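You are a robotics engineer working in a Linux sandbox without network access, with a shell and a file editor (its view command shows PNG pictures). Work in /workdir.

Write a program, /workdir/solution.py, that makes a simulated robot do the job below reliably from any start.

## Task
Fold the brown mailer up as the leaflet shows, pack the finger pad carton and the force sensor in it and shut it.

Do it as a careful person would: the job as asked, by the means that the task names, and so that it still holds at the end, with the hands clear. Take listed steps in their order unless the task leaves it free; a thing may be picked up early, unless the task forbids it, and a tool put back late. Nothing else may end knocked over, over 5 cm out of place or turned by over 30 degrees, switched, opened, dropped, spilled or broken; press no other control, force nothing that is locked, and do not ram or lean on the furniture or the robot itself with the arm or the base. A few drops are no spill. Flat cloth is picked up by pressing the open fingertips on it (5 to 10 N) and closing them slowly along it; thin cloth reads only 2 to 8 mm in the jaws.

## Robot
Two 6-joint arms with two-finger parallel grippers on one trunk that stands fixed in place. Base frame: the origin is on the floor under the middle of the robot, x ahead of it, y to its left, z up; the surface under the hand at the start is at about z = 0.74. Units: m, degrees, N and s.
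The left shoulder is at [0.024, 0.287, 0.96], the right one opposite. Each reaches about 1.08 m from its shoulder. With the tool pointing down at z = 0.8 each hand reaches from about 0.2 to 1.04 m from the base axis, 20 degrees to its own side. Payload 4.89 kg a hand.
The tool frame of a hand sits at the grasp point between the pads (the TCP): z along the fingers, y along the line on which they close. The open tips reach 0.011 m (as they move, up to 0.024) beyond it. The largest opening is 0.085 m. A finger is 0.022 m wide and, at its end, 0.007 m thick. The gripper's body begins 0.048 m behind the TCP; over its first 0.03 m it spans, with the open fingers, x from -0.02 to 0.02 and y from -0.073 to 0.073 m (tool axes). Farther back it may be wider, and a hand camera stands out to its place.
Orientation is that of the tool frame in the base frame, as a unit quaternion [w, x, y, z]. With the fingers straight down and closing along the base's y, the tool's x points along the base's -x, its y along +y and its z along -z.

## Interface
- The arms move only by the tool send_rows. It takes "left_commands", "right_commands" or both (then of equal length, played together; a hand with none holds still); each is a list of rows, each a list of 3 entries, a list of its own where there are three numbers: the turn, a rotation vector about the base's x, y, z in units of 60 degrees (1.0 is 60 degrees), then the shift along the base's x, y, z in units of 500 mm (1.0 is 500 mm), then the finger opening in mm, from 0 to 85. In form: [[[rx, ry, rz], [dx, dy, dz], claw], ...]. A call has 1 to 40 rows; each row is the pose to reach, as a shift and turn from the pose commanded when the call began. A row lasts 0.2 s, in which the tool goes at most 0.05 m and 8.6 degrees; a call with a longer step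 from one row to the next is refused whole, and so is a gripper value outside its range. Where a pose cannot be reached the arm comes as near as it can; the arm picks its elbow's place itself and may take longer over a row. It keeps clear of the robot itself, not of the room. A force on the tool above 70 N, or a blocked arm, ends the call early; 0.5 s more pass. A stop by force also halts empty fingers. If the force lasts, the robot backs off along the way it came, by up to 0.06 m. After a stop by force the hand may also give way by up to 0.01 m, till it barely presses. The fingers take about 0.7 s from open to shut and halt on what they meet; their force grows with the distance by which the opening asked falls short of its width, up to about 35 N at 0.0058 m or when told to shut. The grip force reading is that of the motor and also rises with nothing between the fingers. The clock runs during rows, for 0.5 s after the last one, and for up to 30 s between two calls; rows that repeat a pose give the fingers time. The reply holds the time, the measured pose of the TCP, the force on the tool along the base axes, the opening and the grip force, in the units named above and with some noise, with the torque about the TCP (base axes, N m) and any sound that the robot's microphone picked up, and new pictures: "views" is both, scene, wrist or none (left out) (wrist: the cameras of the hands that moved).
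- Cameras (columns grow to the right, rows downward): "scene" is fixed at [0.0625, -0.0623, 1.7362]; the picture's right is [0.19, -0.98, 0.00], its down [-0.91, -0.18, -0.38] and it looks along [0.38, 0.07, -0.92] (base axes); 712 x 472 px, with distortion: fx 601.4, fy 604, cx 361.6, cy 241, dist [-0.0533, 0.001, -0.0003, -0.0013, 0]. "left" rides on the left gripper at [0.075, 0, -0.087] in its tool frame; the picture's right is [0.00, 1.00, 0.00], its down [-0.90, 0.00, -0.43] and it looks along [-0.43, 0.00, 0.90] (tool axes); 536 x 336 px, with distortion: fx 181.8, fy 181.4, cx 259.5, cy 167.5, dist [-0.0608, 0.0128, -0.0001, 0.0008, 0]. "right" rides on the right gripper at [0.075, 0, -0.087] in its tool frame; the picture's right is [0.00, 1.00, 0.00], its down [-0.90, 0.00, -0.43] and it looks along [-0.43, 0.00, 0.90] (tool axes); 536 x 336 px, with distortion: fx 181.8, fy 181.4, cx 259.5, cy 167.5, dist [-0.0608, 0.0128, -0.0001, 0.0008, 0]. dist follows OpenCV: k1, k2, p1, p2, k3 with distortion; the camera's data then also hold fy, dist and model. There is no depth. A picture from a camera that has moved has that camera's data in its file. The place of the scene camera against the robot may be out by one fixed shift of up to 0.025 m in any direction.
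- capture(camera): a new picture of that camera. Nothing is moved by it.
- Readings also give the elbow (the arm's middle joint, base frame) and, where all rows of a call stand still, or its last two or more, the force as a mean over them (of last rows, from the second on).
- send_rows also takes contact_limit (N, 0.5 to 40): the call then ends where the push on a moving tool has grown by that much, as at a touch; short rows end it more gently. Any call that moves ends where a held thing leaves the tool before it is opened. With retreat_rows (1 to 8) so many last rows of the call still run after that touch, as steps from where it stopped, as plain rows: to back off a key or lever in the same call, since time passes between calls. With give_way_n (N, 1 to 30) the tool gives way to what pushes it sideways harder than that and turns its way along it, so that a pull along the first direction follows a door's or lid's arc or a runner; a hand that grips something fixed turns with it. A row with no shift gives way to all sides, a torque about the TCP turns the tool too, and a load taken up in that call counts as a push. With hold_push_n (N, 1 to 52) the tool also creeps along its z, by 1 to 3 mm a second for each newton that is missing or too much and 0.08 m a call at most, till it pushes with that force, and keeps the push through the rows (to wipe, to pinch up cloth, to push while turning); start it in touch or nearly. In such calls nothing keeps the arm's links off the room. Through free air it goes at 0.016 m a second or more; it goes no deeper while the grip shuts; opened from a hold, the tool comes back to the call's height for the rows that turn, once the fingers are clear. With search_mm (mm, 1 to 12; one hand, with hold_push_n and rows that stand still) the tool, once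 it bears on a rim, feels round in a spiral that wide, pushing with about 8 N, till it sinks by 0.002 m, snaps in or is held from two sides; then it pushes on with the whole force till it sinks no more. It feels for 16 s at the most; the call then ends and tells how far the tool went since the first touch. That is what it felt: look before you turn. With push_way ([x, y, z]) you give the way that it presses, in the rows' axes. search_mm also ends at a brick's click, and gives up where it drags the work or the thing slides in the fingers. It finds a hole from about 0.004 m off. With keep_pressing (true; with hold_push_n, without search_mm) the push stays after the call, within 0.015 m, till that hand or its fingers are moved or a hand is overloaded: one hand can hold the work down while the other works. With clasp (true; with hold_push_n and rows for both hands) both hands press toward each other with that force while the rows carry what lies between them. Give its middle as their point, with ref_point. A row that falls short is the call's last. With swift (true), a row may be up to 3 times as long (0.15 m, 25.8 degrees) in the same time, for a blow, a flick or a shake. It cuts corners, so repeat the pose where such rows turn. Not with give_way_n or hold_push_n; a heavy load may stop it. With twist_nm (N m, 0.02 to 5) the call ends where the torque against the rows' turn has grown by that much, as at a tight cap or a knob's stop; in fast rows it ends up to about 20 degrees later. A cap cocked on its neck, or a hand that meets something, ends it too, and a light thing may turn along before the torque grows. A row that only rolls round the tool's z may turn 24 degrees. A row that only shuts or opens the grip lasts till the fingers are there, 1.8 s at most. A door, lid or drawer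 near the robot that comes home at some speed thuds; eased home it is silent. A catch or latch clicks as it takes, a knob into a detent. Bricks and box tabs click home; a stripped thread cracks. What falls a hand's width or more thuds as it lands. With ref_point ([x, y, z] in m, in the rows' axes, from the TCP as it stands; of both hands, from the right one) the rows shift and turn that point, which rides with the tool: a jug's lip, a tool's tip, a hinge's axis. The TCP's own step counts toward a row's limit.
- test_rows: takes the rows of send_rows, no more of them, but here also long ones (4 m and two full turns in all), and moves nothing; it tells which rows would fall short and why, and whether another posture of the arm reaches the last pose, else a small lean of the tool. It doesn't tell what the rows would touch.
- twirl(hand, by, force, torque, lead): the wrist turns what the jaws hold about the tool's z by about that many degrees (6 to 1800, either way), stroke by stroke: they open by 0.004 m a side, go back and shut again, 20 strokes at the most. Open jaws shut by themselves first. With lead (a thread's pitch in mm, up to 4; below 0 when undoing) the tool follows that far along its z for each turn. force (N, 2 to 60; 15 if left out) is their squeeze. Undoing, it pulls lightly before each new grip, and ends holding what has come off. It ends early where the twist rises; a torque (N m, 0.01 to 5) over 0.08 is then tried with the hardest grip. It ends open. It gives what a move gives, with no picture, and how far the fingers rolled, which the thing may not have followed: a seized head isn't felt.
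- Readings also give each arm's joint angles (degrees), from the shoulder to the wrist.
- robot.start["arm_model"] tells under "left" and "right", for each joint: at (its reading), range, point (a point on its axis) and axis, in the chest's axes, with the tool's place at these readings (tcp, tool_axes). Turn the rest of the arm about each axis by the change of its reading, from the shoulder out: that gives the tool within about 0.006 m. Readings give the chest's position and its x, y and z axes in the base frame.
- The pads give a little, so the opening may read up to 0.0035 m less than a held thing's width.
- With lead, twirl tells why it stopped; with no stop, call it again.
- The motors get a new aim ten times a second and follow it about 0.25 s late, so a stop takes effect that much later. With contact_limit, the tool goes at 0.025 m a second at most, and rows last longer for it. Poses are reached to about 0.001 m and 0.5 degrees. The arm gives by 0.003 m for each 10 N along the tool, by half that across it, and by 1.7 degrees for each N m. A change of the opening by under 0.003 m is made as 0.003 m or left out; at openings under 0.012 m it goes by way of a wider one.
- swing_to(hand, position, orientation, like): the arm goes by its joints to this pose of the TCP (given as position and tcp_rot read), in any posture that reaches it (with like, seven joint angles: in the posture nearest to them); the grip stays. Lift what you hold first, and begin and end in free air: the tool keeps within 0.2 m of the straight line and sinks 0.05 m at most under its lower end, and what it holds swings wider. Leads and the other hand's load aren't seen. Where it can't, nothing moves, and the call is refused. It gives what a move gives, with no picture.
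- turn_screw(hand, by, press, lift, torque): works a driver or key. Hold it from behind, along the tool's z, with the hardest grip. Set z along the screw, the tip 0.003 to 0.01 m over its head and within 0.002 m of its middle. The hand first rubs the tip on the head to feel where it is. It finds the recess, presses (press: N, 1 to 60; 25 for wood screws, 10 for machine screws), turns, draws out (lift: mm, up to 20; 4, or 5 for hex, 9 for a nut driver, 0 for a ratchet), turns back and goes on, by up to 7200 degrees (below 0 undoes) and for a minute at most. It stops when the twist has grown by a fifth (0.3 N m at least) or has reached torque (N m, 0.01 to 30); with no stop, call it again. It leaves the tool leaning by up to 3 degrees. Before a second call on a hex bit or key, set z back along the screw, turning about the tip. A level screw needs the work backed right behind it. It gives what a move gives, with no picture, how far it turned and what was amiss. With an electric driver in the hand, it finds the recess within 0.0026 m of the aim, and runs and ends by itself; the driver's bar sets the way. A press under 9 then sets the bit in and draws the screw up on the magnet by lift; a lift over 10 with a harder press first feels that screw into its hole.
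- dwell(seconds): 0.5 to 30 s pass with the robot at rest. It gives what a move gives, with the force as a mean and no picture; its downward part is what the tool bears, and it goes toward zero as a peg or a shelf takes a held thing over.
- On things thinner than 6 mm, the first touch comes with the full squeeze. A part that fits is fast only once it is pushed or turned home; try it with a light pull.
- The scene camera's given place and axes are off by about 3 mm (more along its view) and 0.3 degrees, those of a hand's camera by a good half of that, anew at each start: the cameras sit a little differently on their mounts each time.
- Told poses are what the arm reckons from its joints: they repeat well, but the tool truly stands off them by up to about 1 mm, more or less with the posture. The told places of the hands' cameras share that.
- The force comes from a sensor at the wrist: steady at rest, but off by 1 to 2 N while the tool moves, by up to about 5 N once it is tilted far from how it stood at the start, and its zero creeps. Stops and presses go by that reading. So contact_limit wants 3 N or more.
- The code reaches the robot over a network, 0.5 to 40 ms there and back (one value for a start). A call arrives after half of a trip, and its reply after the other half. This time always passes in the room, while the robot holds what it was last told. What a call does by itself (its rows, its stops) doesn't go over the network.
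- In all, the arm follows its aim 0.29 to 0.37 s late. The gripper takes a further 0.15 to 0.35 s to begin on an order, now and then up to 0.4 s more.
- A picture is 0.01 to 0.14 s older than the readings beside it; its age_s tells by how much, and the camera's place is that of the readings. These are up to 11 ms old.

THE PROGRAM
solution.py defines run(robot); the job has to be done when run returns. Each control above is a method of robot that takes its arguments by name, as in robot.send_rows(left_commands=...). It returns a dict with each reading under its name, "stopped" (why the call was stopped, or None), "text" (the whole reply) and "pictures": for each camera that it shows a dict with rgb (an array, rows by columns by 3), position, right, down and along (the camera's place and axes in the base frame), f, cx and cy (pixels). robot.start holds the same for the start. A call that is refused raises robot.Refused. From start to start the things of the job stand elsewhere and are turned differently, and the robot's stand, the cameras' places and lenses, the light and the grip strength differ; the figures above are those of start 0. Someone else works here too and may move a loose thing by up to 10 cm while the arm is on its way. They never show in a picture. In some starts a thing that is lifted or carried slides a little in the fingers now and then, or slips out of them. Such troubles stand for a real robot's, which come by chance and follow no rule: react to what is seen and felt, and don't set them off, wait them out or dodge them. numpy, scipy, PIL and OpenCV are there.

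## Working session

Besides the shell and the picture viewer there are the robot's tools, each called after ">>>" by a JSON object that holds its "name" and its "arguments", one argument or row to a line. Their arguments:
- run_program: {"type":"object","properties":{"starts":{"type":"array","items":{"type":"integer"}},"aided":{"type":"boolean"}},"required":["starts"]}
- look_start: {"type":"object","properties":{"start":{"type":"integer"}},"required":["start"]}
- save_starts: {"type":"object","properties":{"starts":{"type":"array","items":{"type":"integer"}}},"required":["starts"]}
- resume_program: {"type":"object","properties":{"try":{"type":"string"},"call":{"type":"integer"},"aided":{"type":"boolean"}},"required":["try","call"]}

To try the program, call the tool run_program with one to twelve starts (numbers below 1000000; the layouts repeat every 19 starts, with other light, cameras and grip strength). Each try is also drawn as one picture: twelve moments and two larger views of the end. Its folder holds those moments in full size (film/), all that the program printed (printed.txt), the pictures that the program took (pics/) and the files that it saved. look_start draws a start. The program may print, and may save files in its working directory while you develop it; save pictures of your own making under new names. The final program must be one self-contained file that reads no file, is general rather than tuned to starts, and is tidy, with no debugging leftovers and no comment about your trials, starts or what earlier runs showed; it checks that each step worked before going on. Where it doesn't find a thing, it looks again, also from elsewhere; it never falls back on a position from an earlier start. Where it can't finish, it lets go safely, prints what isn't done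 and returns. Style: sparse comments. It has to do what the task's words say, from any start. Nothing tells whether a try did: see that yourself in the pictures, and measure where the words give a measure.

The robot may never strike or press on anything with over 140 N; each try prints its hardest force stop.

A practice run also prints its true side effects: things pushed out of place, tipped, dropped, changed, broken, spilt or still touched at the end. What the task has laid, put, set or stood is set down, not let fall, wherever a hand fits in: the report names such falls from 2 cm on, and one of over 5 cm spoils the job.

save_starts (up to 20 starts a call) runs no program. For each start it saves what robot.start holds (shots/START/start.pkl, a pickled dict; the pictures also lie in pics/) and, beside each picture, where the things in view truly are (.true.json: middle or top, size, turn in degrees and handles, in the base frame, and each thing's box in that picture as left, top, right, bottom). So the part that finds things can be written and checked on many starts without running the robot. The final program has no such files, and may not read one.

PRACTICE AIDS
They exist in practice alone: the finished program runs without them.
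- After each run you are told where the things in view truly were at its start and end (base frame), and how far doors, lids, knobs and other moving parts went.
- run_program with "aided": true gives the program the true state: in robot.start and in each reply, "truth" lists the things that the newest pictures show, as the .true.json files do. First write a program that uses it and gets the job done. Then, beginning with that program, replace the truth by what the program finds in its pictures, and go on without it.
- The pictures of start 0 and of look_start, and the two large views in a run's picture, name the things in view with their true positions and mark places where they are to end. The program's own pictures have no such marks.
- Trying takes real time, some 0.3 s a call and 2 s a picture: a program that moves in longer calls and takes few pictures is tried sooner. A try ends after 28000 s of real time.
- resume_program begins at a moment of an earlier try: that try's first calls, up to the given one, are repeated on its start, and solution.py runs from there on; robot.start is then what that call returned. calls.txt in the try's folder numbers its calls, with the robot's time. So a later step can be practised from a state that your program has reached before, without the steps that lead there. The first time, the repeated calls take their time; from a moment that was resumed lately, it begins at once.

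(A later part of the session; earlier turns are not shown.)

```bash
cd /workdir; for d in runs/034_*; do echo $d; grep -E "\] (calibrate|fixes)" $d/log.txt | cut -c1-200; grep -E "\] look" $d/log.txt | sed -E 's/.*agree ([0-9.]+).*ERR (\[[^]]*\]).*/\1\2/' | tr -s ' ' | tr '\n' ' '; echo; done
```

```text
runs/034_start1
[11 13s] calibrate  [435.2 166.8 -53.7]  agree 0.78 doubt [0.1 0.2 0. ] fits 2 | ERR [ 0.7 -1.  -0.3] z-0 t0 
[11 13s] fixes [ 0.27 -0.3  -0.42 12.06 -0.18  2.96] [ 0.19  0.07 -0.17 -0.41  1.24  0.7 ] [ 0.01 -0.15 -0.43 -1.37  3.87  1.29] True
0.73[ 0.6 -0.9 -0.2] 0.69[ 0.6 -0.9 -0.2] 0.73[ 0.5 -0.9 -0.2] 0.71[-0. -2. -0.2] 0.76[ 0.3 -1.7 -0.1] 0.73[ 0. -1.3 -0.1] 0.75[ 0.2 -1.6 -0.2] 0.77[ 0.1 -1.4 -0.2] 0.75[ 0.1 -1.6 -0.2] 0.76[-0. -1.5 -0.2] 0.76[-0.2 -1.7 -0.3] 0.67[ 0.4 -1.6 -0.2] 
runs/034_start11
[11 14s] calibrate  [ 530.1 -105.5  -11.2]  agree 0.68 doubt [0.2 0.1 0.1] fits 2 | ERR [-0.9 -0.2 -0.2] z-0 t0 
[11 14s] fixes [ 0.24 -0.31 -0.09 -6.32 16.26  4.86] [-0.14 -0.04 -0.11  1.37  0.75  3.61] [ 0.   -0.05 -0.22 -0.09  3.01 -2.98] True
0.69[-0.8 0.2 0. ] 0.68[-1.2 0.4 -0. ] 0.68[-0.9 0.5 -0. ] 0.63[-0.8 -0.5 -0.1] 0.68[-0.2 -0.6 -0.1] 0.65[-0.2 -0.9 -0.1] 0.68[-0.5 0.7 -0.3] 0.66[-0.1 0. -0.2] 
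runs/034_start13
[11 13s] calibrate  [532.9  -9.4 118.5]  agree 0.65 doubt [0.1 0.2 0. ] fits 2 | ERR [-0.6 -0.2  0.1] z-0 t0 
[11 13s] fixes [ 0.13 -0.13  0.09 -6.39  5.85 -2.6 ] [ 0.16 -0.03  0.15  0.64 -0.23 -2.59] [ 0.11 -0.36  0.06  0.35 -0.31 -1.47] True
0.60[-1.1 -0. 0.1] 0.55[-1.8 0.9 0.2] [34 39s] look left scene [531.7 -8.3 118.5] | ERR [-1.8 0.9 0.2] z-0 t0  0.55[-1.6 0.7 0.2] [43 48s] look left scene [532.5 -8.1 118.8] | ERR [-1.6 0.7 0.2] z0 t0  0.56[-0.8 0.1 -0. ] 
runs/034_start14
[11 13s] calibrate  [384.6 -96.8 -97.8]  agree 0.72 doubt [0.1 0.2 0. ] fits 2 | ERR [-0.6 -0.1 -0. ] z-0 t0 
[11 13s] fixes [ 0.38  0.1  -0.19  2.18  3.68 -2.7 ] [ 0.16 -0.02  0.19  1.33  1.52 -1.52] [ 0.16 -0.14 -0.08 -0.62  2.15 -1.76] True
0.75[-0.6 -0.3 -0.1] 0.71[-0.6 -0.3 -0.1] 0.70[-0.7 -0. -0. ] 0.74[-0.8 -0.3 -0.1] 
runs/034_start16
[11 14s] calibrate  [ 418.2  -76.8 -127.6]  agree 0.74 doubt [0.2 0.2 0. ] fits 2 | ERR [-0.2  0.5  0.1] z-0 t0 
[11 14s] fixes [  0.05   0.49   0.18 -10.6   -8.26   7.7 ] [-0.19  0.08  0.26 -1.06  1.68 -0.48] [ 0.13 -0.2  -0.13  0.69  0.01  3.74] True
0.70[0.1 0.6 0. ] 0.66[-0.2 0.4 0.1] 0.70[0.1 0.6 0.1] 0.76[-0.3 1.7 0. ] 
runs/034_start17
[11 13s] calibrate  [ 496.3  -87.  -136.2]  agree 0.78 doubt [0.1 0.1 0. ] fits 2 | ERR [ 0.3 -0.8  0.1] z-0 t0 
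[11 13s] fixes [  0.27   0.31   0.01  12.15 -10.79   2.5 ] [ 0.15 -0.31 -0.18 -1.03  1.51  1.98] [ 0.25  0.01 -0.03 -2.35  1.34  0.16] True
0.79[ 0.4 -0.3 0. ] 0.79[ 0.3 -0.3 0. ] 0.77[ 0.3 -0.5 0. ] 0.76[-0. -0.8 0.2] 
runs/034_start2
[11 14s] calibrate  [ 443.8  109.1 -107.9]  agree 0.75 doubt [0.1 0.2 0. ] fits 2 | ERR [0.4 0.1 0.5] z-0 t0 
[11 14s] fixes [  0.07   0.29   0.58   5.96 -14.4    6.64] [ 0.06 -0.12  0.32  2.21  0.57 -0.15] [ 0.21 -0.39  0.24  0.32  1.13  2.06] True
0.77[ 0.1 -0.3 0.4] 0.74[ 0.2 -0. 0.4] 0.71[ 0. -0.3 0.4] 0.73[0.2 0.2 0.3] 0.73[0.5 0.2 0.4] 0.74[ 0.4 -0. 0.4] 0.73[ 0.4 -0.4 0.4] 0.74[ 0.5 -0.3 0.4] 
runs/034_start4
[11 13s] calibrate  [419.7 -67.1 -55.8]  agree 0.75 doubt [0.1 0.2 0. ] fits 2 | ERR [-1.  -0.2 -0.2] z-0 t0 
[11 13s] fixes [ 0.17 -0.72 -0.09  7.59 10.13  7.23] [ 0.11  0.05 -0.12  1.05  0.71  1.24] [-0.   -0.23  0.1   3.04  1.35  0.41] True
0.77[-0.8 -0.4 -0.1] 0.75[-0.8 -0.4 -0.1] 0.79[-0.9 -0.3 -0.1] 0.76[-0.9 -0.4 -0.1] 0.78[-0.7 -0.3 -0.2] 0.77[-0.5 -0.5 -0.1] 0.72[-0.7 -0.5 0. ] 0.78[-0.6 -0.5 0.1] 0.74[-0.8 -0.4 -0.1] 0.77[-0.7 -0.3 -0.1] 0.73[-0.6 -0.5 -0. ] 0.76[-0.6 -0.6 0. ] 0.77[-0.8 -0.4 0. ] 0.67[-0.6 -1.6 0.1] 0.72[-0.9 -0.9 -0.3] 0.69[-0.9 -1.1 -0.3] 0.65[-1.2 -0.5 -0.1] 0.70[-0.7 -0.7 -0.2] 
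runs/034_start5
[11 13s] calibrate  [512.6 -52.5 -38.8]  agree 0.76 doubt [0.2 0.1 0. ] fits 2 | ERR [-0.9 -0.1  0.2] z-0 t0 
[11 13s] fixes [ -0.06   0.01   0.35 -10.99  16.66   5.38] [ 0.02 -0.24  0.48 -0.67  0.55 -1.04] [ 0.14 -0.11  0.19 -0.07  1.39  0.12] True
0.73[-1. 0.2 0.2] 0.72[-0.7 -0.1 0.3] 0.71[-0.7 0.1 0.2] 0.70[-1. -0.8 0.3] 0.74[-1.2 -1. 0.3] 0.72[-1.3 -1.2 0.3] 0.79[-1.3 -0.5 0.3] 0.79[-1.4 -0.6 0.3] 0.75[-1.3 -0.8 0.2] 0.76[-1.2 -1. 0.3] 
runs/034_start8
[11 13s] calibrate  [ 496.4 -137.5  -19.1]  agree 0.70 doubt [0.2 0.1 0.1] fits 2 | ERR [-0.6 -0.3  0.1] z-0 t0 
[11 13s] fixes [  0.04  -0.28   0.15 -14.83   5.73   3.75] [ 0.1   0.15  0.    0.97  2.19 -2.4 ] [ 0.15 -0.15  0.02 -0.13 -0.99 -3.47] True
0.64[-0.4 -0.3 0.1] 0.67[-0.3 -0.3 0.2] 0.64[-0.7 -0.1 0. ] 0.59[-0.5 -0.1 0.1] 0.63[-0.3 -0.1 0. ] 0.67[-0.3 -0.1 0.1] 0.66[-0.6 -0.2 0.2] 0.68[-0.5 -0.2 0.2] 0.66[-0.5 -0.2 0.1] 0.60[-0.7 -0.2 0.1] 0.62[-0. -0.3 0.2] 0.60[-0.4 -1.4 0.2] 0.63[-0.3 -1.1 0.1] 0.64[-0.4 -1.3 0.1] 0.66[-0.3 -1.4 0.1] 0.66[-0.6 -1.5 0.1] 
```

```bash
cd /workdir; wc -l src/*.py dev/*.py; cat src/a_head.py src/b_model.py src/c_see.py
```

```text
    52 src/a_head.py
    79 src/b_model.py
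   182 src/c_see.py
    88 src/d_items.py
   146 src/e_arms.py
   277 src/f_job.py
     7 dev/chk.py
    24 dev/e1.py
    40 dev/e2.py
    25 dev/e3.py
    29 dev/e4.py
    18 dev/e5.py
    23 dev/e6.py
    24 dev/e7.py
    72 dev/job1.py
    28 dev/job2.py
   154 dev/job3.py
    67 dev/job4.py
    67 dev/job4_ok.py
    89 dev/lib0.py
    86 dev/log.py
     6 dev/m.py
    60 dev/mock.py
   145 dev/model.py
     5 dev/r1.py
     7 dev/sheet.py
    13 dev/vis0.py
    36 dev/vt.py
  1849 total
"""Folds the brown mailer, packs the carton and the force sensor, and shuts the lid.

Lengths are in mm and angles in degrees. The mailer's frame has X along its long
side, Y toward its lid and z up from the table.
"""
import re
from collections import namedtuple

import cv2
import numpy as np
from scipy.spatial import cKDTree
from scipy.spatial.transform import Rotation

TABLE = 740.
X, Y, Z = np.eye(3)
HANDS = ('left', 'right')
SIDE = {'left': -1, 'right': 1}
OTHER = {'left': 'right', 'right': 'left'}


class Stuck(Exception):
    """A step could not be done."""


def vec(*values):
    return np.array(values, float)


def sin(a):
    return np.sin(np.radians(a))


def cos(a):
    return np.cos(np.radians(a))


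def wrap(a, period=360):
    return (a + period / 2) % period - period / 2


def spin(rotvec):
    return cv2.Rodrigues(np.radians(np.asarray(rotvec, float)))[0]


def turn(axis, a):
    return spin(np.asarray(axis, float) * a / np.linalg.norm(axis))


def rotvec(R):
    return np.degrees(Rotation.from_matrix(R).as_rotvec())


# ---------------------------------------------------------------- the mailer

HALF_CARD = 1.5
WALL_Y = 46.4
WALL_X = 93.3
LID_Z = 64.4
LID_DEPTH = 89.8


def make_panels():
    """name -> (parent, point on the crease, axis of the crease, outline when flat)"""
    def rect(x0, x1, y0, y1):
        return np.array([(x0, y0), (x1, y0), (x1, y1), (x0, y1)])

    ear = np.array([(89.7, 49), (130, 49), (134, 53), (134, 92), (106, 107), (89.7, 107)])
    wing = np.array([(82, 111), (95, 113), (110, 122), (125, 137), (136.5, 150), (136.5, 173), (82, 192)])
    tuck = np.array([(-78, 199.1), (78, 199.1), (78, 236), (72, 250), (58, 255.5),
                     (-58, 255.5), (-72, 250), (-78, 236)])
    inner = np.array([(163.1, -44), (225, -41), (225, 41), (163.1, 44)])
    panels = {
        'base': (None, None, None, rect(-WALL_X, WALL_X, -WALL_Y, WALL_Y)),
        'front wall': ('base', -WALL_Y * Y, -X, rect(-90, 90, -109.6, -WALL_Y)),
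        'back wall': ('base', WALL_Y * Y, X, rect(-90, 90, WALL_Y, 109.3)),
        'lid': ('back wall', 109.3 * Y, X, rect(-82.5, 82.5, 109.3, 199.1)),
        'tuck': ('lid', 199.1 * Y, X, tuck),
    }
    for side, g in SIDE.items():
        for name, parent, x, outline in (
                ('front ear', 'front wall', 89.7, ear * (1, -1)),
                ('back ear', 'back wall', 89.7, ear),
                ('wing', 'lid', 82, wing),
                ('outer wall', 'base', WALL_X, rect(WALL_X, 156.3, -48, 48)),
                ('wall top', side + ' outer wall', 156.3, rect(156.3, 163.1, -44, 44)),
                ('inner wall', side + ' wall top', 163.1, inner)):
            panels[f'{side} {name}'] = (parent, g * x * X, -g * Y, outline * (g, 1))
    return panels


def along_outline(outline, spacing):
    """Points along a polygon, with the direction of the edge at each."""
    points, ways = [], []
    for a, b in zip(outline, np.roll(outline, -1, 0)):
        length = np.linalg.norm(b - a)
        n = max(1, int(length / spacing))
        points += [(*(a + (b - a) * (k + .5) / n), 0) for k in range(n)]
        ways += [(*((b - a) / length), 0)] * n
    return np.array(points), np.array(ways)


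PANELS = make_panels()
RIMS = {name: along_outline(panel[3], 5) for name, panel in PANELS.items()}
SLABS = {name: np.array([(x, y, z) for x, y in panel[3] for z in (-HALF_CARD, HALF_CARD)])
         for name, panel in PANELS.items()}
RIM_POINTS, RIM_WAYS = (np.vstack(part) for part in zip(*RIMS.values()))
RIM_PANEL = np.concatenate([[k] * len(rim[0]) for k, rim in enumerate(RIMS.values())])


def place(shape):
    """Axes and origin of each panel; shape holds x, y, yaw and the angles of the creases."""
    R = turn(Z, shape['yaw']) @ spin((shape.get('roll', 0), shape.get('pitch', 0), 0))
    placed = {'base': (R, vec(shape['x'], shape['y'], TABLE + HALF_CARD + shape.get('z', 0)))}
    for name, (parent, pivot, axis, _) in PANELS.items():
        if parent:
            R, t = placed[parent]
            fold = spin(axis * shape.get(name, 0))
            placed[name] = (R @ fold, t + R @ (pivot - fold @ pivot))
    return placed


def to_world(placed, panel, points):
    """World places of points given on the flat blank, each on the panel with that index."""
    R, t = (np.array(part) for part in zip(*placed.values()))
    return np.einsum('nij,nj->ni', R[panel], points) + t[panel]


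def footprint(x, y, yaw):
    return RIM_POINTS[:, :2] @ turn(Z, yaw)[:2, :2].T + (x, y)


# ---------------------------------------------------------------- seeing

class View:
    """An undistorted picture, white-balanced on the table, and its camera.

    fix is the camera's mounting error (a turn and a shift in its own axes), shared by all its views.
    """

    def __init__(self, picture, fix):
        self.fix = fix
        self.told_axes = Rotation.from_matrix([picture[k] for k in ('right', 'down', 'along')]).as_matrix()
        self.told_eye = vec(*picture['position']) * 1000
        self.focal = vec(picture['f'], picture.get('fy', picture['f']))
        self.centre = vec(picture['cx'], picture['cy'])
        K = np.array([[self.focal[0], 0, self.centre[0]], [0, self.focal[1], self.centre[1]], [0, 0, 1]])
        rgb = np.asarray(picture['rgb'])[..., :3].astype(np.float32)
        palest = rgb.min(2)
        white = np.median(rgb[palest >= np.percentile(palest, 70)], 0)
        grid = cv2.initUndistortRectifyMap(K, vec(*picture.get('dist', [0] * 5)), None, K,
                                           rgb.shape[1::-1], cv2.CV_32FC1)
        self.rgb = np.maximum(cv2.remap(rgb / np.maximum(white, 1), *grid, cv2.INTER_CUBIC), 0)
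        r, g, b = np.moveaxis(cv2.GaussianBlur(self.rgb, (0, 0), .7) + .03, 2, 0)
        warmth = np.log(r / b)
        self.brown = np.clip(warmth / .36, 0, 1) * (r > .14)
        self.pale = ((np.abs(warmth) < .2) & (g > .5)).astype(np.float32)
        self.vote = (self.brown > .6) - self.pale
        self.blue = np.ascontiguousarray(self.rgb[..., 2])

    def camera(self):
        return spin(self.fix[:3]) @ self.told_axes, self.told_eye + self.fix[3:] @ self.told_axes

    def project(self, points):
        axes, eye = self.camera()
        p = (points - eye) @ axes.T
        return p[..., :2] / np.maximum(p[..., 2:], 5) * self.focal + self.centre

    def shows(self, pixels, margin=6):
        return ((pixels > margin) & (pixels < vec(*self.blue.shape[::-1]) - margin)).all(-1)

    def plan(self, image, corner, size, z, step):
        """The image on a level plane at z over the table: rows go along x, columns along y."""
        x, y = np.meshgrid(*(c + step * np.arange(int(n / step)) for c, n in zip(corner, size)), indexing='ij')
        return sample(image, self.project(np.stack([x, y, np.full_like(x, TABLE + z)], -1)))

    def cover(self, placed):
        mask = np.zeros(self.blue.shape, np.uint8)
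        for name, (R, t) in placed.items():
            corners = np.clip(self.project(SLABS[name] @ R.T + t), -4000, 4000)
            cv2.fillConvexPoly(mask, cv2.convexHull(np.round(corners * 8).astype(np.int32)), 1, shift=3)
        return mask

    def outline(self, placed, reach):
        """Matches the mailer's expected outline with card-to-table edges within reach pixels.

        Gives the panel, the point on it, the edge's normal and the pixel of each match,
        and how many points of the outline should have been seen.
        """
        faces = [self.project(to_world(placed, RIM_PANEL, RIM_POINTS + z * Z)) for z in (HALF_CARD, -HALF_CARD)]
        way = self.project(to_world(placed, RIM_PANEL, RIM_POINTS + RIM_WAYS + HALF_CARD * Z)) - faces[0]
        normal = way[:, ::-1] * (1, -1) / (np.linalg.norm(way, axis=1, keepdims=True) + 1e-9)
        mask = self.cover(placed).astype(np.float32)
        middle = (faces[0] + faces[1]) / 2
        sides = sample(mask, middle[:, None] + normal[:, None] * vec(-5, -3, 3, 5)[:, None]) @ vec(1, 1, -1, -1)
        normal *= np.where(sides < 0, -1, 1)[:, None]
        upper = ((faces[0] - faces[1]) * normal).sum(1) > 0
        pixel = np.where(upper[:, None], *faces)
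        around = sample(mask, pixel[:, None] + normal[:, None] * vec(-1.5, 1.5, 3)[:, None])
        k = np.nonzero(self.shows(pixel) & (around[:, 0] > .9) & (around[:, 1:].max(1) < .3))[0]
        if not len(k):
            return k, RIM_POINTS[k], normal[k], pixel[k], 0
        pixel, normal = pixel[k], normal[k]

        def profile(image, offsets):
            return sample(image, pixel[:, None] + normal[:, None] * offsets[..., None])

        d = np.arange(-reach, reach + .1, .5)
        inside = np.maximum(profile(self.brown, d - 2), profile(self.brown, d - 4))
        outside = profile(self.pale, d + 3)
        rise = profile(self.blue, d + .75) - profile(self.blue, d - .75)
        score = rise * (inside > .6) * (outside > .5) / (1 + (d / reach) ** 2)
        best = score.argmax(1)
        near = d[best][:, None] + vec(-.5, 0, .5)
        a, b, c = (profile(self.blue, near + .75) - profile(self.blue, near - .75)).T
        found = (score.max(1) > .04) & (b >= a) & (b >= c)
        offset = d[best] + .25 * (a - c) / np.minimum(a - 2 * b + c, -1e-6)
        points = RIM_POINTS[k] + np.where(upper[k], HALF_CARD, -HALF_CARD)[:, None] * Z
        plain = (profile(self.vote, vec(-3, 3)) != 0).all(1)
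        return (RIM_PANEL[k][found], points[found], normal[found], (pixel + normal * offset[:, None])[found],
                int((plain | found).sum()))


def sample(image, pixels):
    return cv2.remap(image, np.clip(pixels, -9, 9999).astype(np.float32), None, cv2.INTER_LINEAR)


def fit(views, shape, free, cameras=(), reaches=(12, 8, 5, 3, 2, 2)):
    """Fits the outline in all views.

    free maps entries of shape to how far they may be expected to differ; cameras pairs a fix, which is
    changed in place, with the same for its six entries. Gives the shape, the share of the outline
    that agrees with it, and the doubt left in each free entry.
    """
    shape = dict(shape)
    slots = [(shape, key, shape.setdefault(key, 0), spread) for key, spread in free.items()]
    slots += [(fix, k, 0, spread[k]) for fix, spread in cameras for k in range(6)]
    spread = vec(*(slot[3] for slot in slots))
    for reach in reaches:
        matches = [view.outline(place(shape), reach) for view in views]

        def misses():
            placed = place(shape)
            return np.concatenate([((view.project(to_world(placed, panel, points)) - pixel) * normal).sum(1)
                                   for view, (panel, points, normal, pixel, _) in zip(views, matches)])

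        miss = misses()
        slopes = []
        for holder, key, _, _ in slots:
            holder[key] += .01
            slopes.append((misses() - miss) / .01)
            holder[key] -= .01
        J = np.array(slopes).T
        drift = vec(*(holder[key] - start for holder, key, start, _ in slots))
        step = np.zeros(len(slots))
        for scale in np.geomspace(reach / 2, max(.4, reach / 8), 6):
            weight = 1 / (1 + ((miss + J @ step) / scale) ** 2) ** 2
            H = J.T @ (J * weight[:, None]) + np.diag(spread ** -2.)
            step = -np.linalg.solve(H, J.T @ (weight * miss) + drift / spread ** 2)
        for (holder, key, _, _), change in zip(slots, step):
            holder[key] += change
    agree = (np.abs(miss + J @ step) < 1).sum() / max(40, sum(match[4] for match in matches))
    return shape, agree, dict(zip(free, np.sqrt(np.diag(np.linalg.inv(H)))))


def overlap(views, shape):
    """Card less table, in pixels, under the mailer's expected image."""
    placed = place(shape)
    return sum(cv2.mean(view.vote * view.cover(placed))[0] * view.vote.size for view in views)


def scan(views, shape, key, values):
    """The shape with the value of key that overlaps the card best."""
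    return max(({**shape, key: float(value)} for value in values), key=lambda trial: overlap(views, trial))


def find_blank(views):
    """Searches the whole table for the flat blank; gives its shape and how well it matches."""
    corner, size, step = vec(-100, -850), (1300, 1700), 6
    votes = np.clip(sum(view.plan(view.vote, corner, size, 3, step) for view in views), -1, 1)
    half = 46
    best = (-1, None)
    for yaw in range(-180, 180, 5):
        mask = np.zeros((2 * half + 1,) * 2, np.uint8)
        for panel in PANELS.values():
            cells = panel[3] @ turn(Z, yaw)[:2, :2].T / step + half
            cv2.fillPoly(mask, [np.round(cells[:, ::-1] * 8).astype(np.int32)], 1, shift=3)
        template = 2. * mask - cv2.dilate(mask, np.ones((7, 7), np.uint8))
        score = cv2.matchTemplate(votes, template.astype(np.float32), cv2.TM_CCORR) / np.abs(template).sum()
        _, top, _, (column, row) = cv2.minMaxLoc(score)
        if top > best[0]:
            x, y = corner + (vec(row, column) + half) * step
            best = (top, {'x': x, 'y': y, 'yaw': float(yaw)})
    return best[1], best[0]


def find_edge(view, shape):
    """x of the table's near edge: the last clear step from dark to pale before the mailer's middle."""
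    corner, step = vec(130, shape['y'] - 450), 3
    size = (shape['x'] - 130, 900)
    level = np.log(view.plan(view.rgb[..., 1], corner, size, 0, step) + .05)
    rise = (level[4:] - level[:-4]) * view.plan(view.pale, corner, size, 0, step)[4:]
    rise = np.clip(rise, 0, .3)
    columns = np.arange(rise.shape[1])
    best = (.06, None)
    for slope in np.arange(-.16, .17, .02):
        rows = np.arange(len(rise))[:, None] + np.round(slope * (columns + corner[1] / step)).astype(int)
        inside = (rows >= 0) & (rows < len(rise))
        score = (rise[np.clip(rows, 0, len(rise) - 1), columns] * inside).mean(1)
        if score.max() > best[0]:
            best = (score.max(), corner[0] + (score.argmax() + 2) * step)
    return best[1]
```

```bash
cd /workdir; cat src/d_items.py src/e_arms.py
```

```text
# ---------------------------------------------------------------- the two items

ITEM_HEIGHT = 18
HOLE_RING = 15.3
CARTON = vec(70, 45)
STRIPE = 13.5


def find_sensor(views, corner, size, floor=0):
    """The ring of six holes on the sensor's top: its x, y and yaw, and how clear it is."""
    step = 1. if max(size) < 300 else 2.
    total = 0
    for view in views:
        plan = view.plan(view.rgb[..., 1], corner, size, floor + ITEM_HEIGHT, step)
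        level = np.log(cv2.GaussianBlur(plan, (0, 0), 1.2 / step) + .05)
        disc = cv2.getStructuringElement(cv2.MORPH_ELLIPSE, (int(5 / step) * 2 + 1,) * 2)
        top = cv2.morphologyEx(level, cv2.MORPH_CLOSE, disc)
        dark = np.minimum(top - level, .4) * (top > -.9)
        grey = view.plan(1 - view.brown, corner, size, floor + ITEM_HEIGHT, step)
        scores = []
        for phase in range(0, 60, 6):
            ring = np.array([shifted(dark, HOLE_RING / step * vec(cos(a), sin(a)))
                             for a in range(phase, phase + 360, 30)])
            scores.append(ring[::2].mean(0) - ring[::2].std(0) - ring[1::2].mean(0) - ring[1::2].std(0))
        total = total + np.maximum(np.max(scores, 0) - .01, 0) * cv2.blur(grey, (int(20 / step),) * 2)
    _, clear, _, (column, row) = cv2.minMaxLoc(cv2.GaussianBlur(total, (0, 0), 1 / step))
    return vec(*(corner + vec(row, column) * step), 0), clear / .025


def shifted(image, by):
    move = np.array([[1, 0, -by[1]], [0, 1, -by[0]]])
    return cv2.warpAffine(image, move, image.shape[::-1])


def find_carton(views, corner, size, floor=0):
    """The carton by its orange stripe and its edges: its x, y and yaw, and how clear it is."""
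    z, step = floor + ITEM_HEIGHT, 2.
    best = (vec(0, 0, 0), 0)
    for view in views:
        orange = orangeness(view)
        plan = view.plan(orange, corner, size, z, step)
        _, weight, _, (column, row) = cv2.minMaxLoc(cv2.GaussianBlur(plan, (0, 0), 8 / step))
        if weight < .15:
            continue
        middle = corner + vec(row, column) * step
        dx, dy, yaw = np.meshgrid(np.arange(-48, 49, 4), np.arange(-48, 49, 4), np.arange(0, 360, 10))
        poses = np.stack([middle[0] + dx, middle[1] + dy, yaw], -1).reshape(-1, 3)
        scores = carton_match(view, orange, poses, z, 4)
        for pose in poses[np.argsort(-scores)[:12]]:
            for fine in (2, 2, 1, 1, .5, .25):
                near = pose + np.mgrid[-1:2, -1:2, -1:2].reshape(3, -1).T * vec(1, 1, 2) * fine
                scores = carton_match(view, orange, near, z, max(fine, 1.5))
                pose = near[scores.argmax()]
            if scores.max() > best[1]:
                best = (pose, scores.max())
    return best


def orangeness(view):
    r, g, _ = np.moveaxis(view.rgb + .03, 2, 0)
    return np.clip((np.log(r / g) - .22 + .2 * np.log(np.clip(r, .3, 1))) / .15, 0, 1) * (r > .3)


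def carton_match(view, orange, poses, z, gap):
    def at(image, points):
        points = np.array(points, float)
        c, s = cos(poses[:, 2:]), sin(poses[:, 2:])
        x = poses[:, :1] + c * points[:, 0] - s * points[:, 1]
        y = poses[:, 1:2] + s * points[:, 0] + c * points[:, 1]
        return sample(image, view.project(np.stack([x, y, np.full_like(x, TABLE + z)], -1)))

    length, width = CARTON / 2
    line = width - STRIPE
    along, across = np.linspace(-31, 31, 8), np.linspace(-19, 19, 6)
    stripe = at(orange, [(x, y) for x in along for y in (line + 2.5, width - 2.5)]).mean(1)
    white = at(np.maximum(orange, view.brown), [(x, y) for x in along for y in (line - 3, -6, 3 - width)]).mean(1)
    text = at(view.blue, [(x, 0) for x in np.linspace(-27, 27, 12)]).mean(1)
    paper = at(view.blue, [(x, y) for x in along for y in (6, -6.5, -19)]).mean(1)
    edges = []
    for points, way in ([[(x, y) for x in along], (0, gap)] for y in (width, line, -width)):
        edges.append((np.array(points), np.array(way)))
    for points, way in ([[(x, y) for y in across], (gap, 0)] for x in (length, -length)):
        edges.append((np.array(points), np.array(way)))
    contrast = sum(np.sqrt(np.abs(at(view.rgb, points + way) - at(view.rgb, points - way)).mean((1, 2)))
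                   for points, way in edges)
    return (stripe - white) * (contrast + 2 * np.clip(paper - text, 0, .2))


# ---------------------------------------------------------------- moving

Aim = namedtuple('Aim', 'point axes opening', defaults=(None, None, None))
STILL = Aim()
OPEN = 85


def tip_length(opening):
    """How far the fingertips reach beyond the TCP."""
    return float(np.interp(opening, [0, 20, 40, 60, 73, 85], [24, 24.1, 22.4, 18.8, 15.2, 10.8]))


def tip_reach(R, way):
    """How far the shut fingertips stand out from their middle along way."""
    return 11 * abs(R[:, 0] @ way) + 7 * abs(R[:, 1] @ way)


def tool(lean=0, toward=(0, 1), camera=(0, -1)):
    """Fingers down with the camera on one side, then the wrist leant toward a level direction."""
    side = vec(*camera, 0) / np.hypot(*camera)
    return turn(np.cross(Z, (*toward, 0)), lean) @ np.column_stack([side, np.cross(-Z, side), -Z])


def lean_and_twist(R):
    """Splits tool axes so that blending them never swings the camera round the far side of the wrist."""
    axis = np.cross(-Z, R[:, 2])
    lean = axis / max(np.linalg.norm(axis), 1e-9) * np.degrees(np.arctan2(np.linalg.norm(axis), -R[2, 2]))
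    side = spin(-lean) @ R[:, 0]
    return vec(lean[0], lean[1], np.degrees(np.arctan2(-side[1], -side[0])))


def from_lean_and_twist(angles):
    return spin((*angles[:2], 0)) @ turn(Z, angles[2]) @ tool(camera=(-1, 0))


class Arms:
    """Moves the hands through lists of aims in the base frame; what an aim leaves out stays as it is."""

    def __init__(self, robot):
        self.robot = robot
        self.reply = robot.start
        self.aim = {hand: Aim(*self.pose(hand), min(self.opening(hand), OPEN)) for hand in HANDS}
        self.clicks = 0

    def pose(self, hand):
        w, x, y, z = self.reply[hand + '_tcp_rot']
        return vec(*self.reply[hand + '_position']) * 1000, Rotation.from_quat([x, y, z, w]).as_matrix()

    def opening(self, hand):
        return self.reply[hand + '_opening'] * 1000

    def tip(self, hand):
        point, axes = self.pose(hand)
        return point + axes[:, 2] * tip_length(self.opening(hand))

    def wait(self, seconds):
        self.reply = self.robot.dwell(seconds=seconds)

    def sync(self, hand):
        self.aim[hand] = Aim(*self.pose(hand), self.aim[hand].opening)

    def rows(self, hand, path, step, swing):
        rows, last = [], self.aim[hand]
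        for aim in path:
            aim = Aim(*(old if new is None else new for old, new in zip(last, aim)))
            a, b = lean_and_twist(last.axes), lean_and_twist(aim.axes)
            turned = np.linalg.norm((b - a)[:2]) + abs((b - a)[2])
            n = max(1, int(np.ceil(max(np.linalg.norm(aim.point - last.point) / step, turned / swing) - 1e-6)))
            rows += [Aim(last.point + (aim.point - last.point) * t, from_lean_and_twist(a + (b - a) * t),
                         last.opening + (aim.opening - last.opening) * t) for t in np.arange(1, n + 1) / n]
            last = aim
        return rows

    def send(self, rows, **options):
        commands = {
            hand + '_commands': [[(rotvec(row.axes @ self.aim[hand].axes.T) / 60).tolist(),
                                  ((row.point - self.aim[hand].point) / 500).tolist(),
                                  float(np.clip(row.opening, 0, OPEN))] for row in part]
            for hand, part in rows.items()}
        try:
            self.reply = self.robot.send_rows(views='none', **commands, **options)
        except self.robot.Refused as refusal:
            raise Stuck(f'a move was refused: {refusal}') from None
        self.clicks += len(re.findall(r'heard:.*click', self.reply['text']))
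        stop = self.reply['stopped'] or ('out of reach' if 'out of reach' in self.reply['text'] else None)
        named = re.search(r'row (\d+)', stop or '')
        count = len(next(iter(rows.values())))
        done = min(int(named.group(1)), count) if named else count
        for hand, part in rows.items():
            self.aim[hand] = part[done - 1]
            if stop or 'hold_push_n' in options:
                self.sync(hand)
        return stop, done

    def play(self, paths, step=40, swing=8, **options):
        """Gives why the move ended early, or None. Card that leaves the fingers doesn't end it."""
        losses = 0
        while paths:
            rows = {hand: self.rows(hand, path, step, swing) for hand, path in paths.items()}
            count = max(map(len, rows.values()))
            rows = {hand: part + part[-1:] * (count - len(part)) for hand, part in rows.items()}
            n = min([40, count] + [k for hand, part in rows.items() for k, row in enumerate(part)
                                   if np.linalg.norm(rotvec(row.axes @ self.aim[hand].axes.T)) > 165])
            stop, done = self.send({hand: part[:n] for hand, part in rows.items()}, **options)
            if stop:
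                losses += 1
                if 'left the tool' not in stop or losses > 5:
                    return stop
                done -= 1
            paths = {hand: part[done:] for hand, part in rows.items() if part[done:]}
        return None

    def move(self, paths, **options):
        stop = self.play(paths, **options)
        if stop:
            raise Stuck(stop)

    def go(self, hand, *path, **options):
        self.move({hand: path}, **options)

    def touch(self, hand, *path, force=3, **options):
        """Moves till the tool meets something; tells whether it did."""
        stop = self.play({hand: path}, contact_limit=force, **options)
        if stop and 'force' not in stop:
            raise Stuck(stop)
        return bool(stop)

    def press(self, hand, force, seconds, **options):
        self.go(hand, *[STILL] * round(seconds / .2), hold_push_n=force, push_way=[0, 0, -1], **options)

    def lift(self, hand, height):
        """Straight up into free air, where the arm's pose tells again what it was last told."""
        point = self.aim[hand].point
        self.go(hand, Aim(vec(*point[:2], max(point[2] + 15, TABLE + height))), STILL)
        self.sync(hand)

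    def withdraw(self, hand):
        """Lets go of whatever the hand has and backs it out along its fingers."""
        point, axes, opening = self.aim[hand]
        if point[2] < TABLE + 170:
            held = self.opening(hand) > opening + 1.5
            self.play({hand: [Aim(point + 4 * Z, None, min(self.opening(hand) + 14 * held, OPEN)), STILL, STILL]})
            self.play({hand: [Aim(point + 4 * Z - 110 * axes[:, 2]), STILL]}, step=15)
            self.sync(hand)
```

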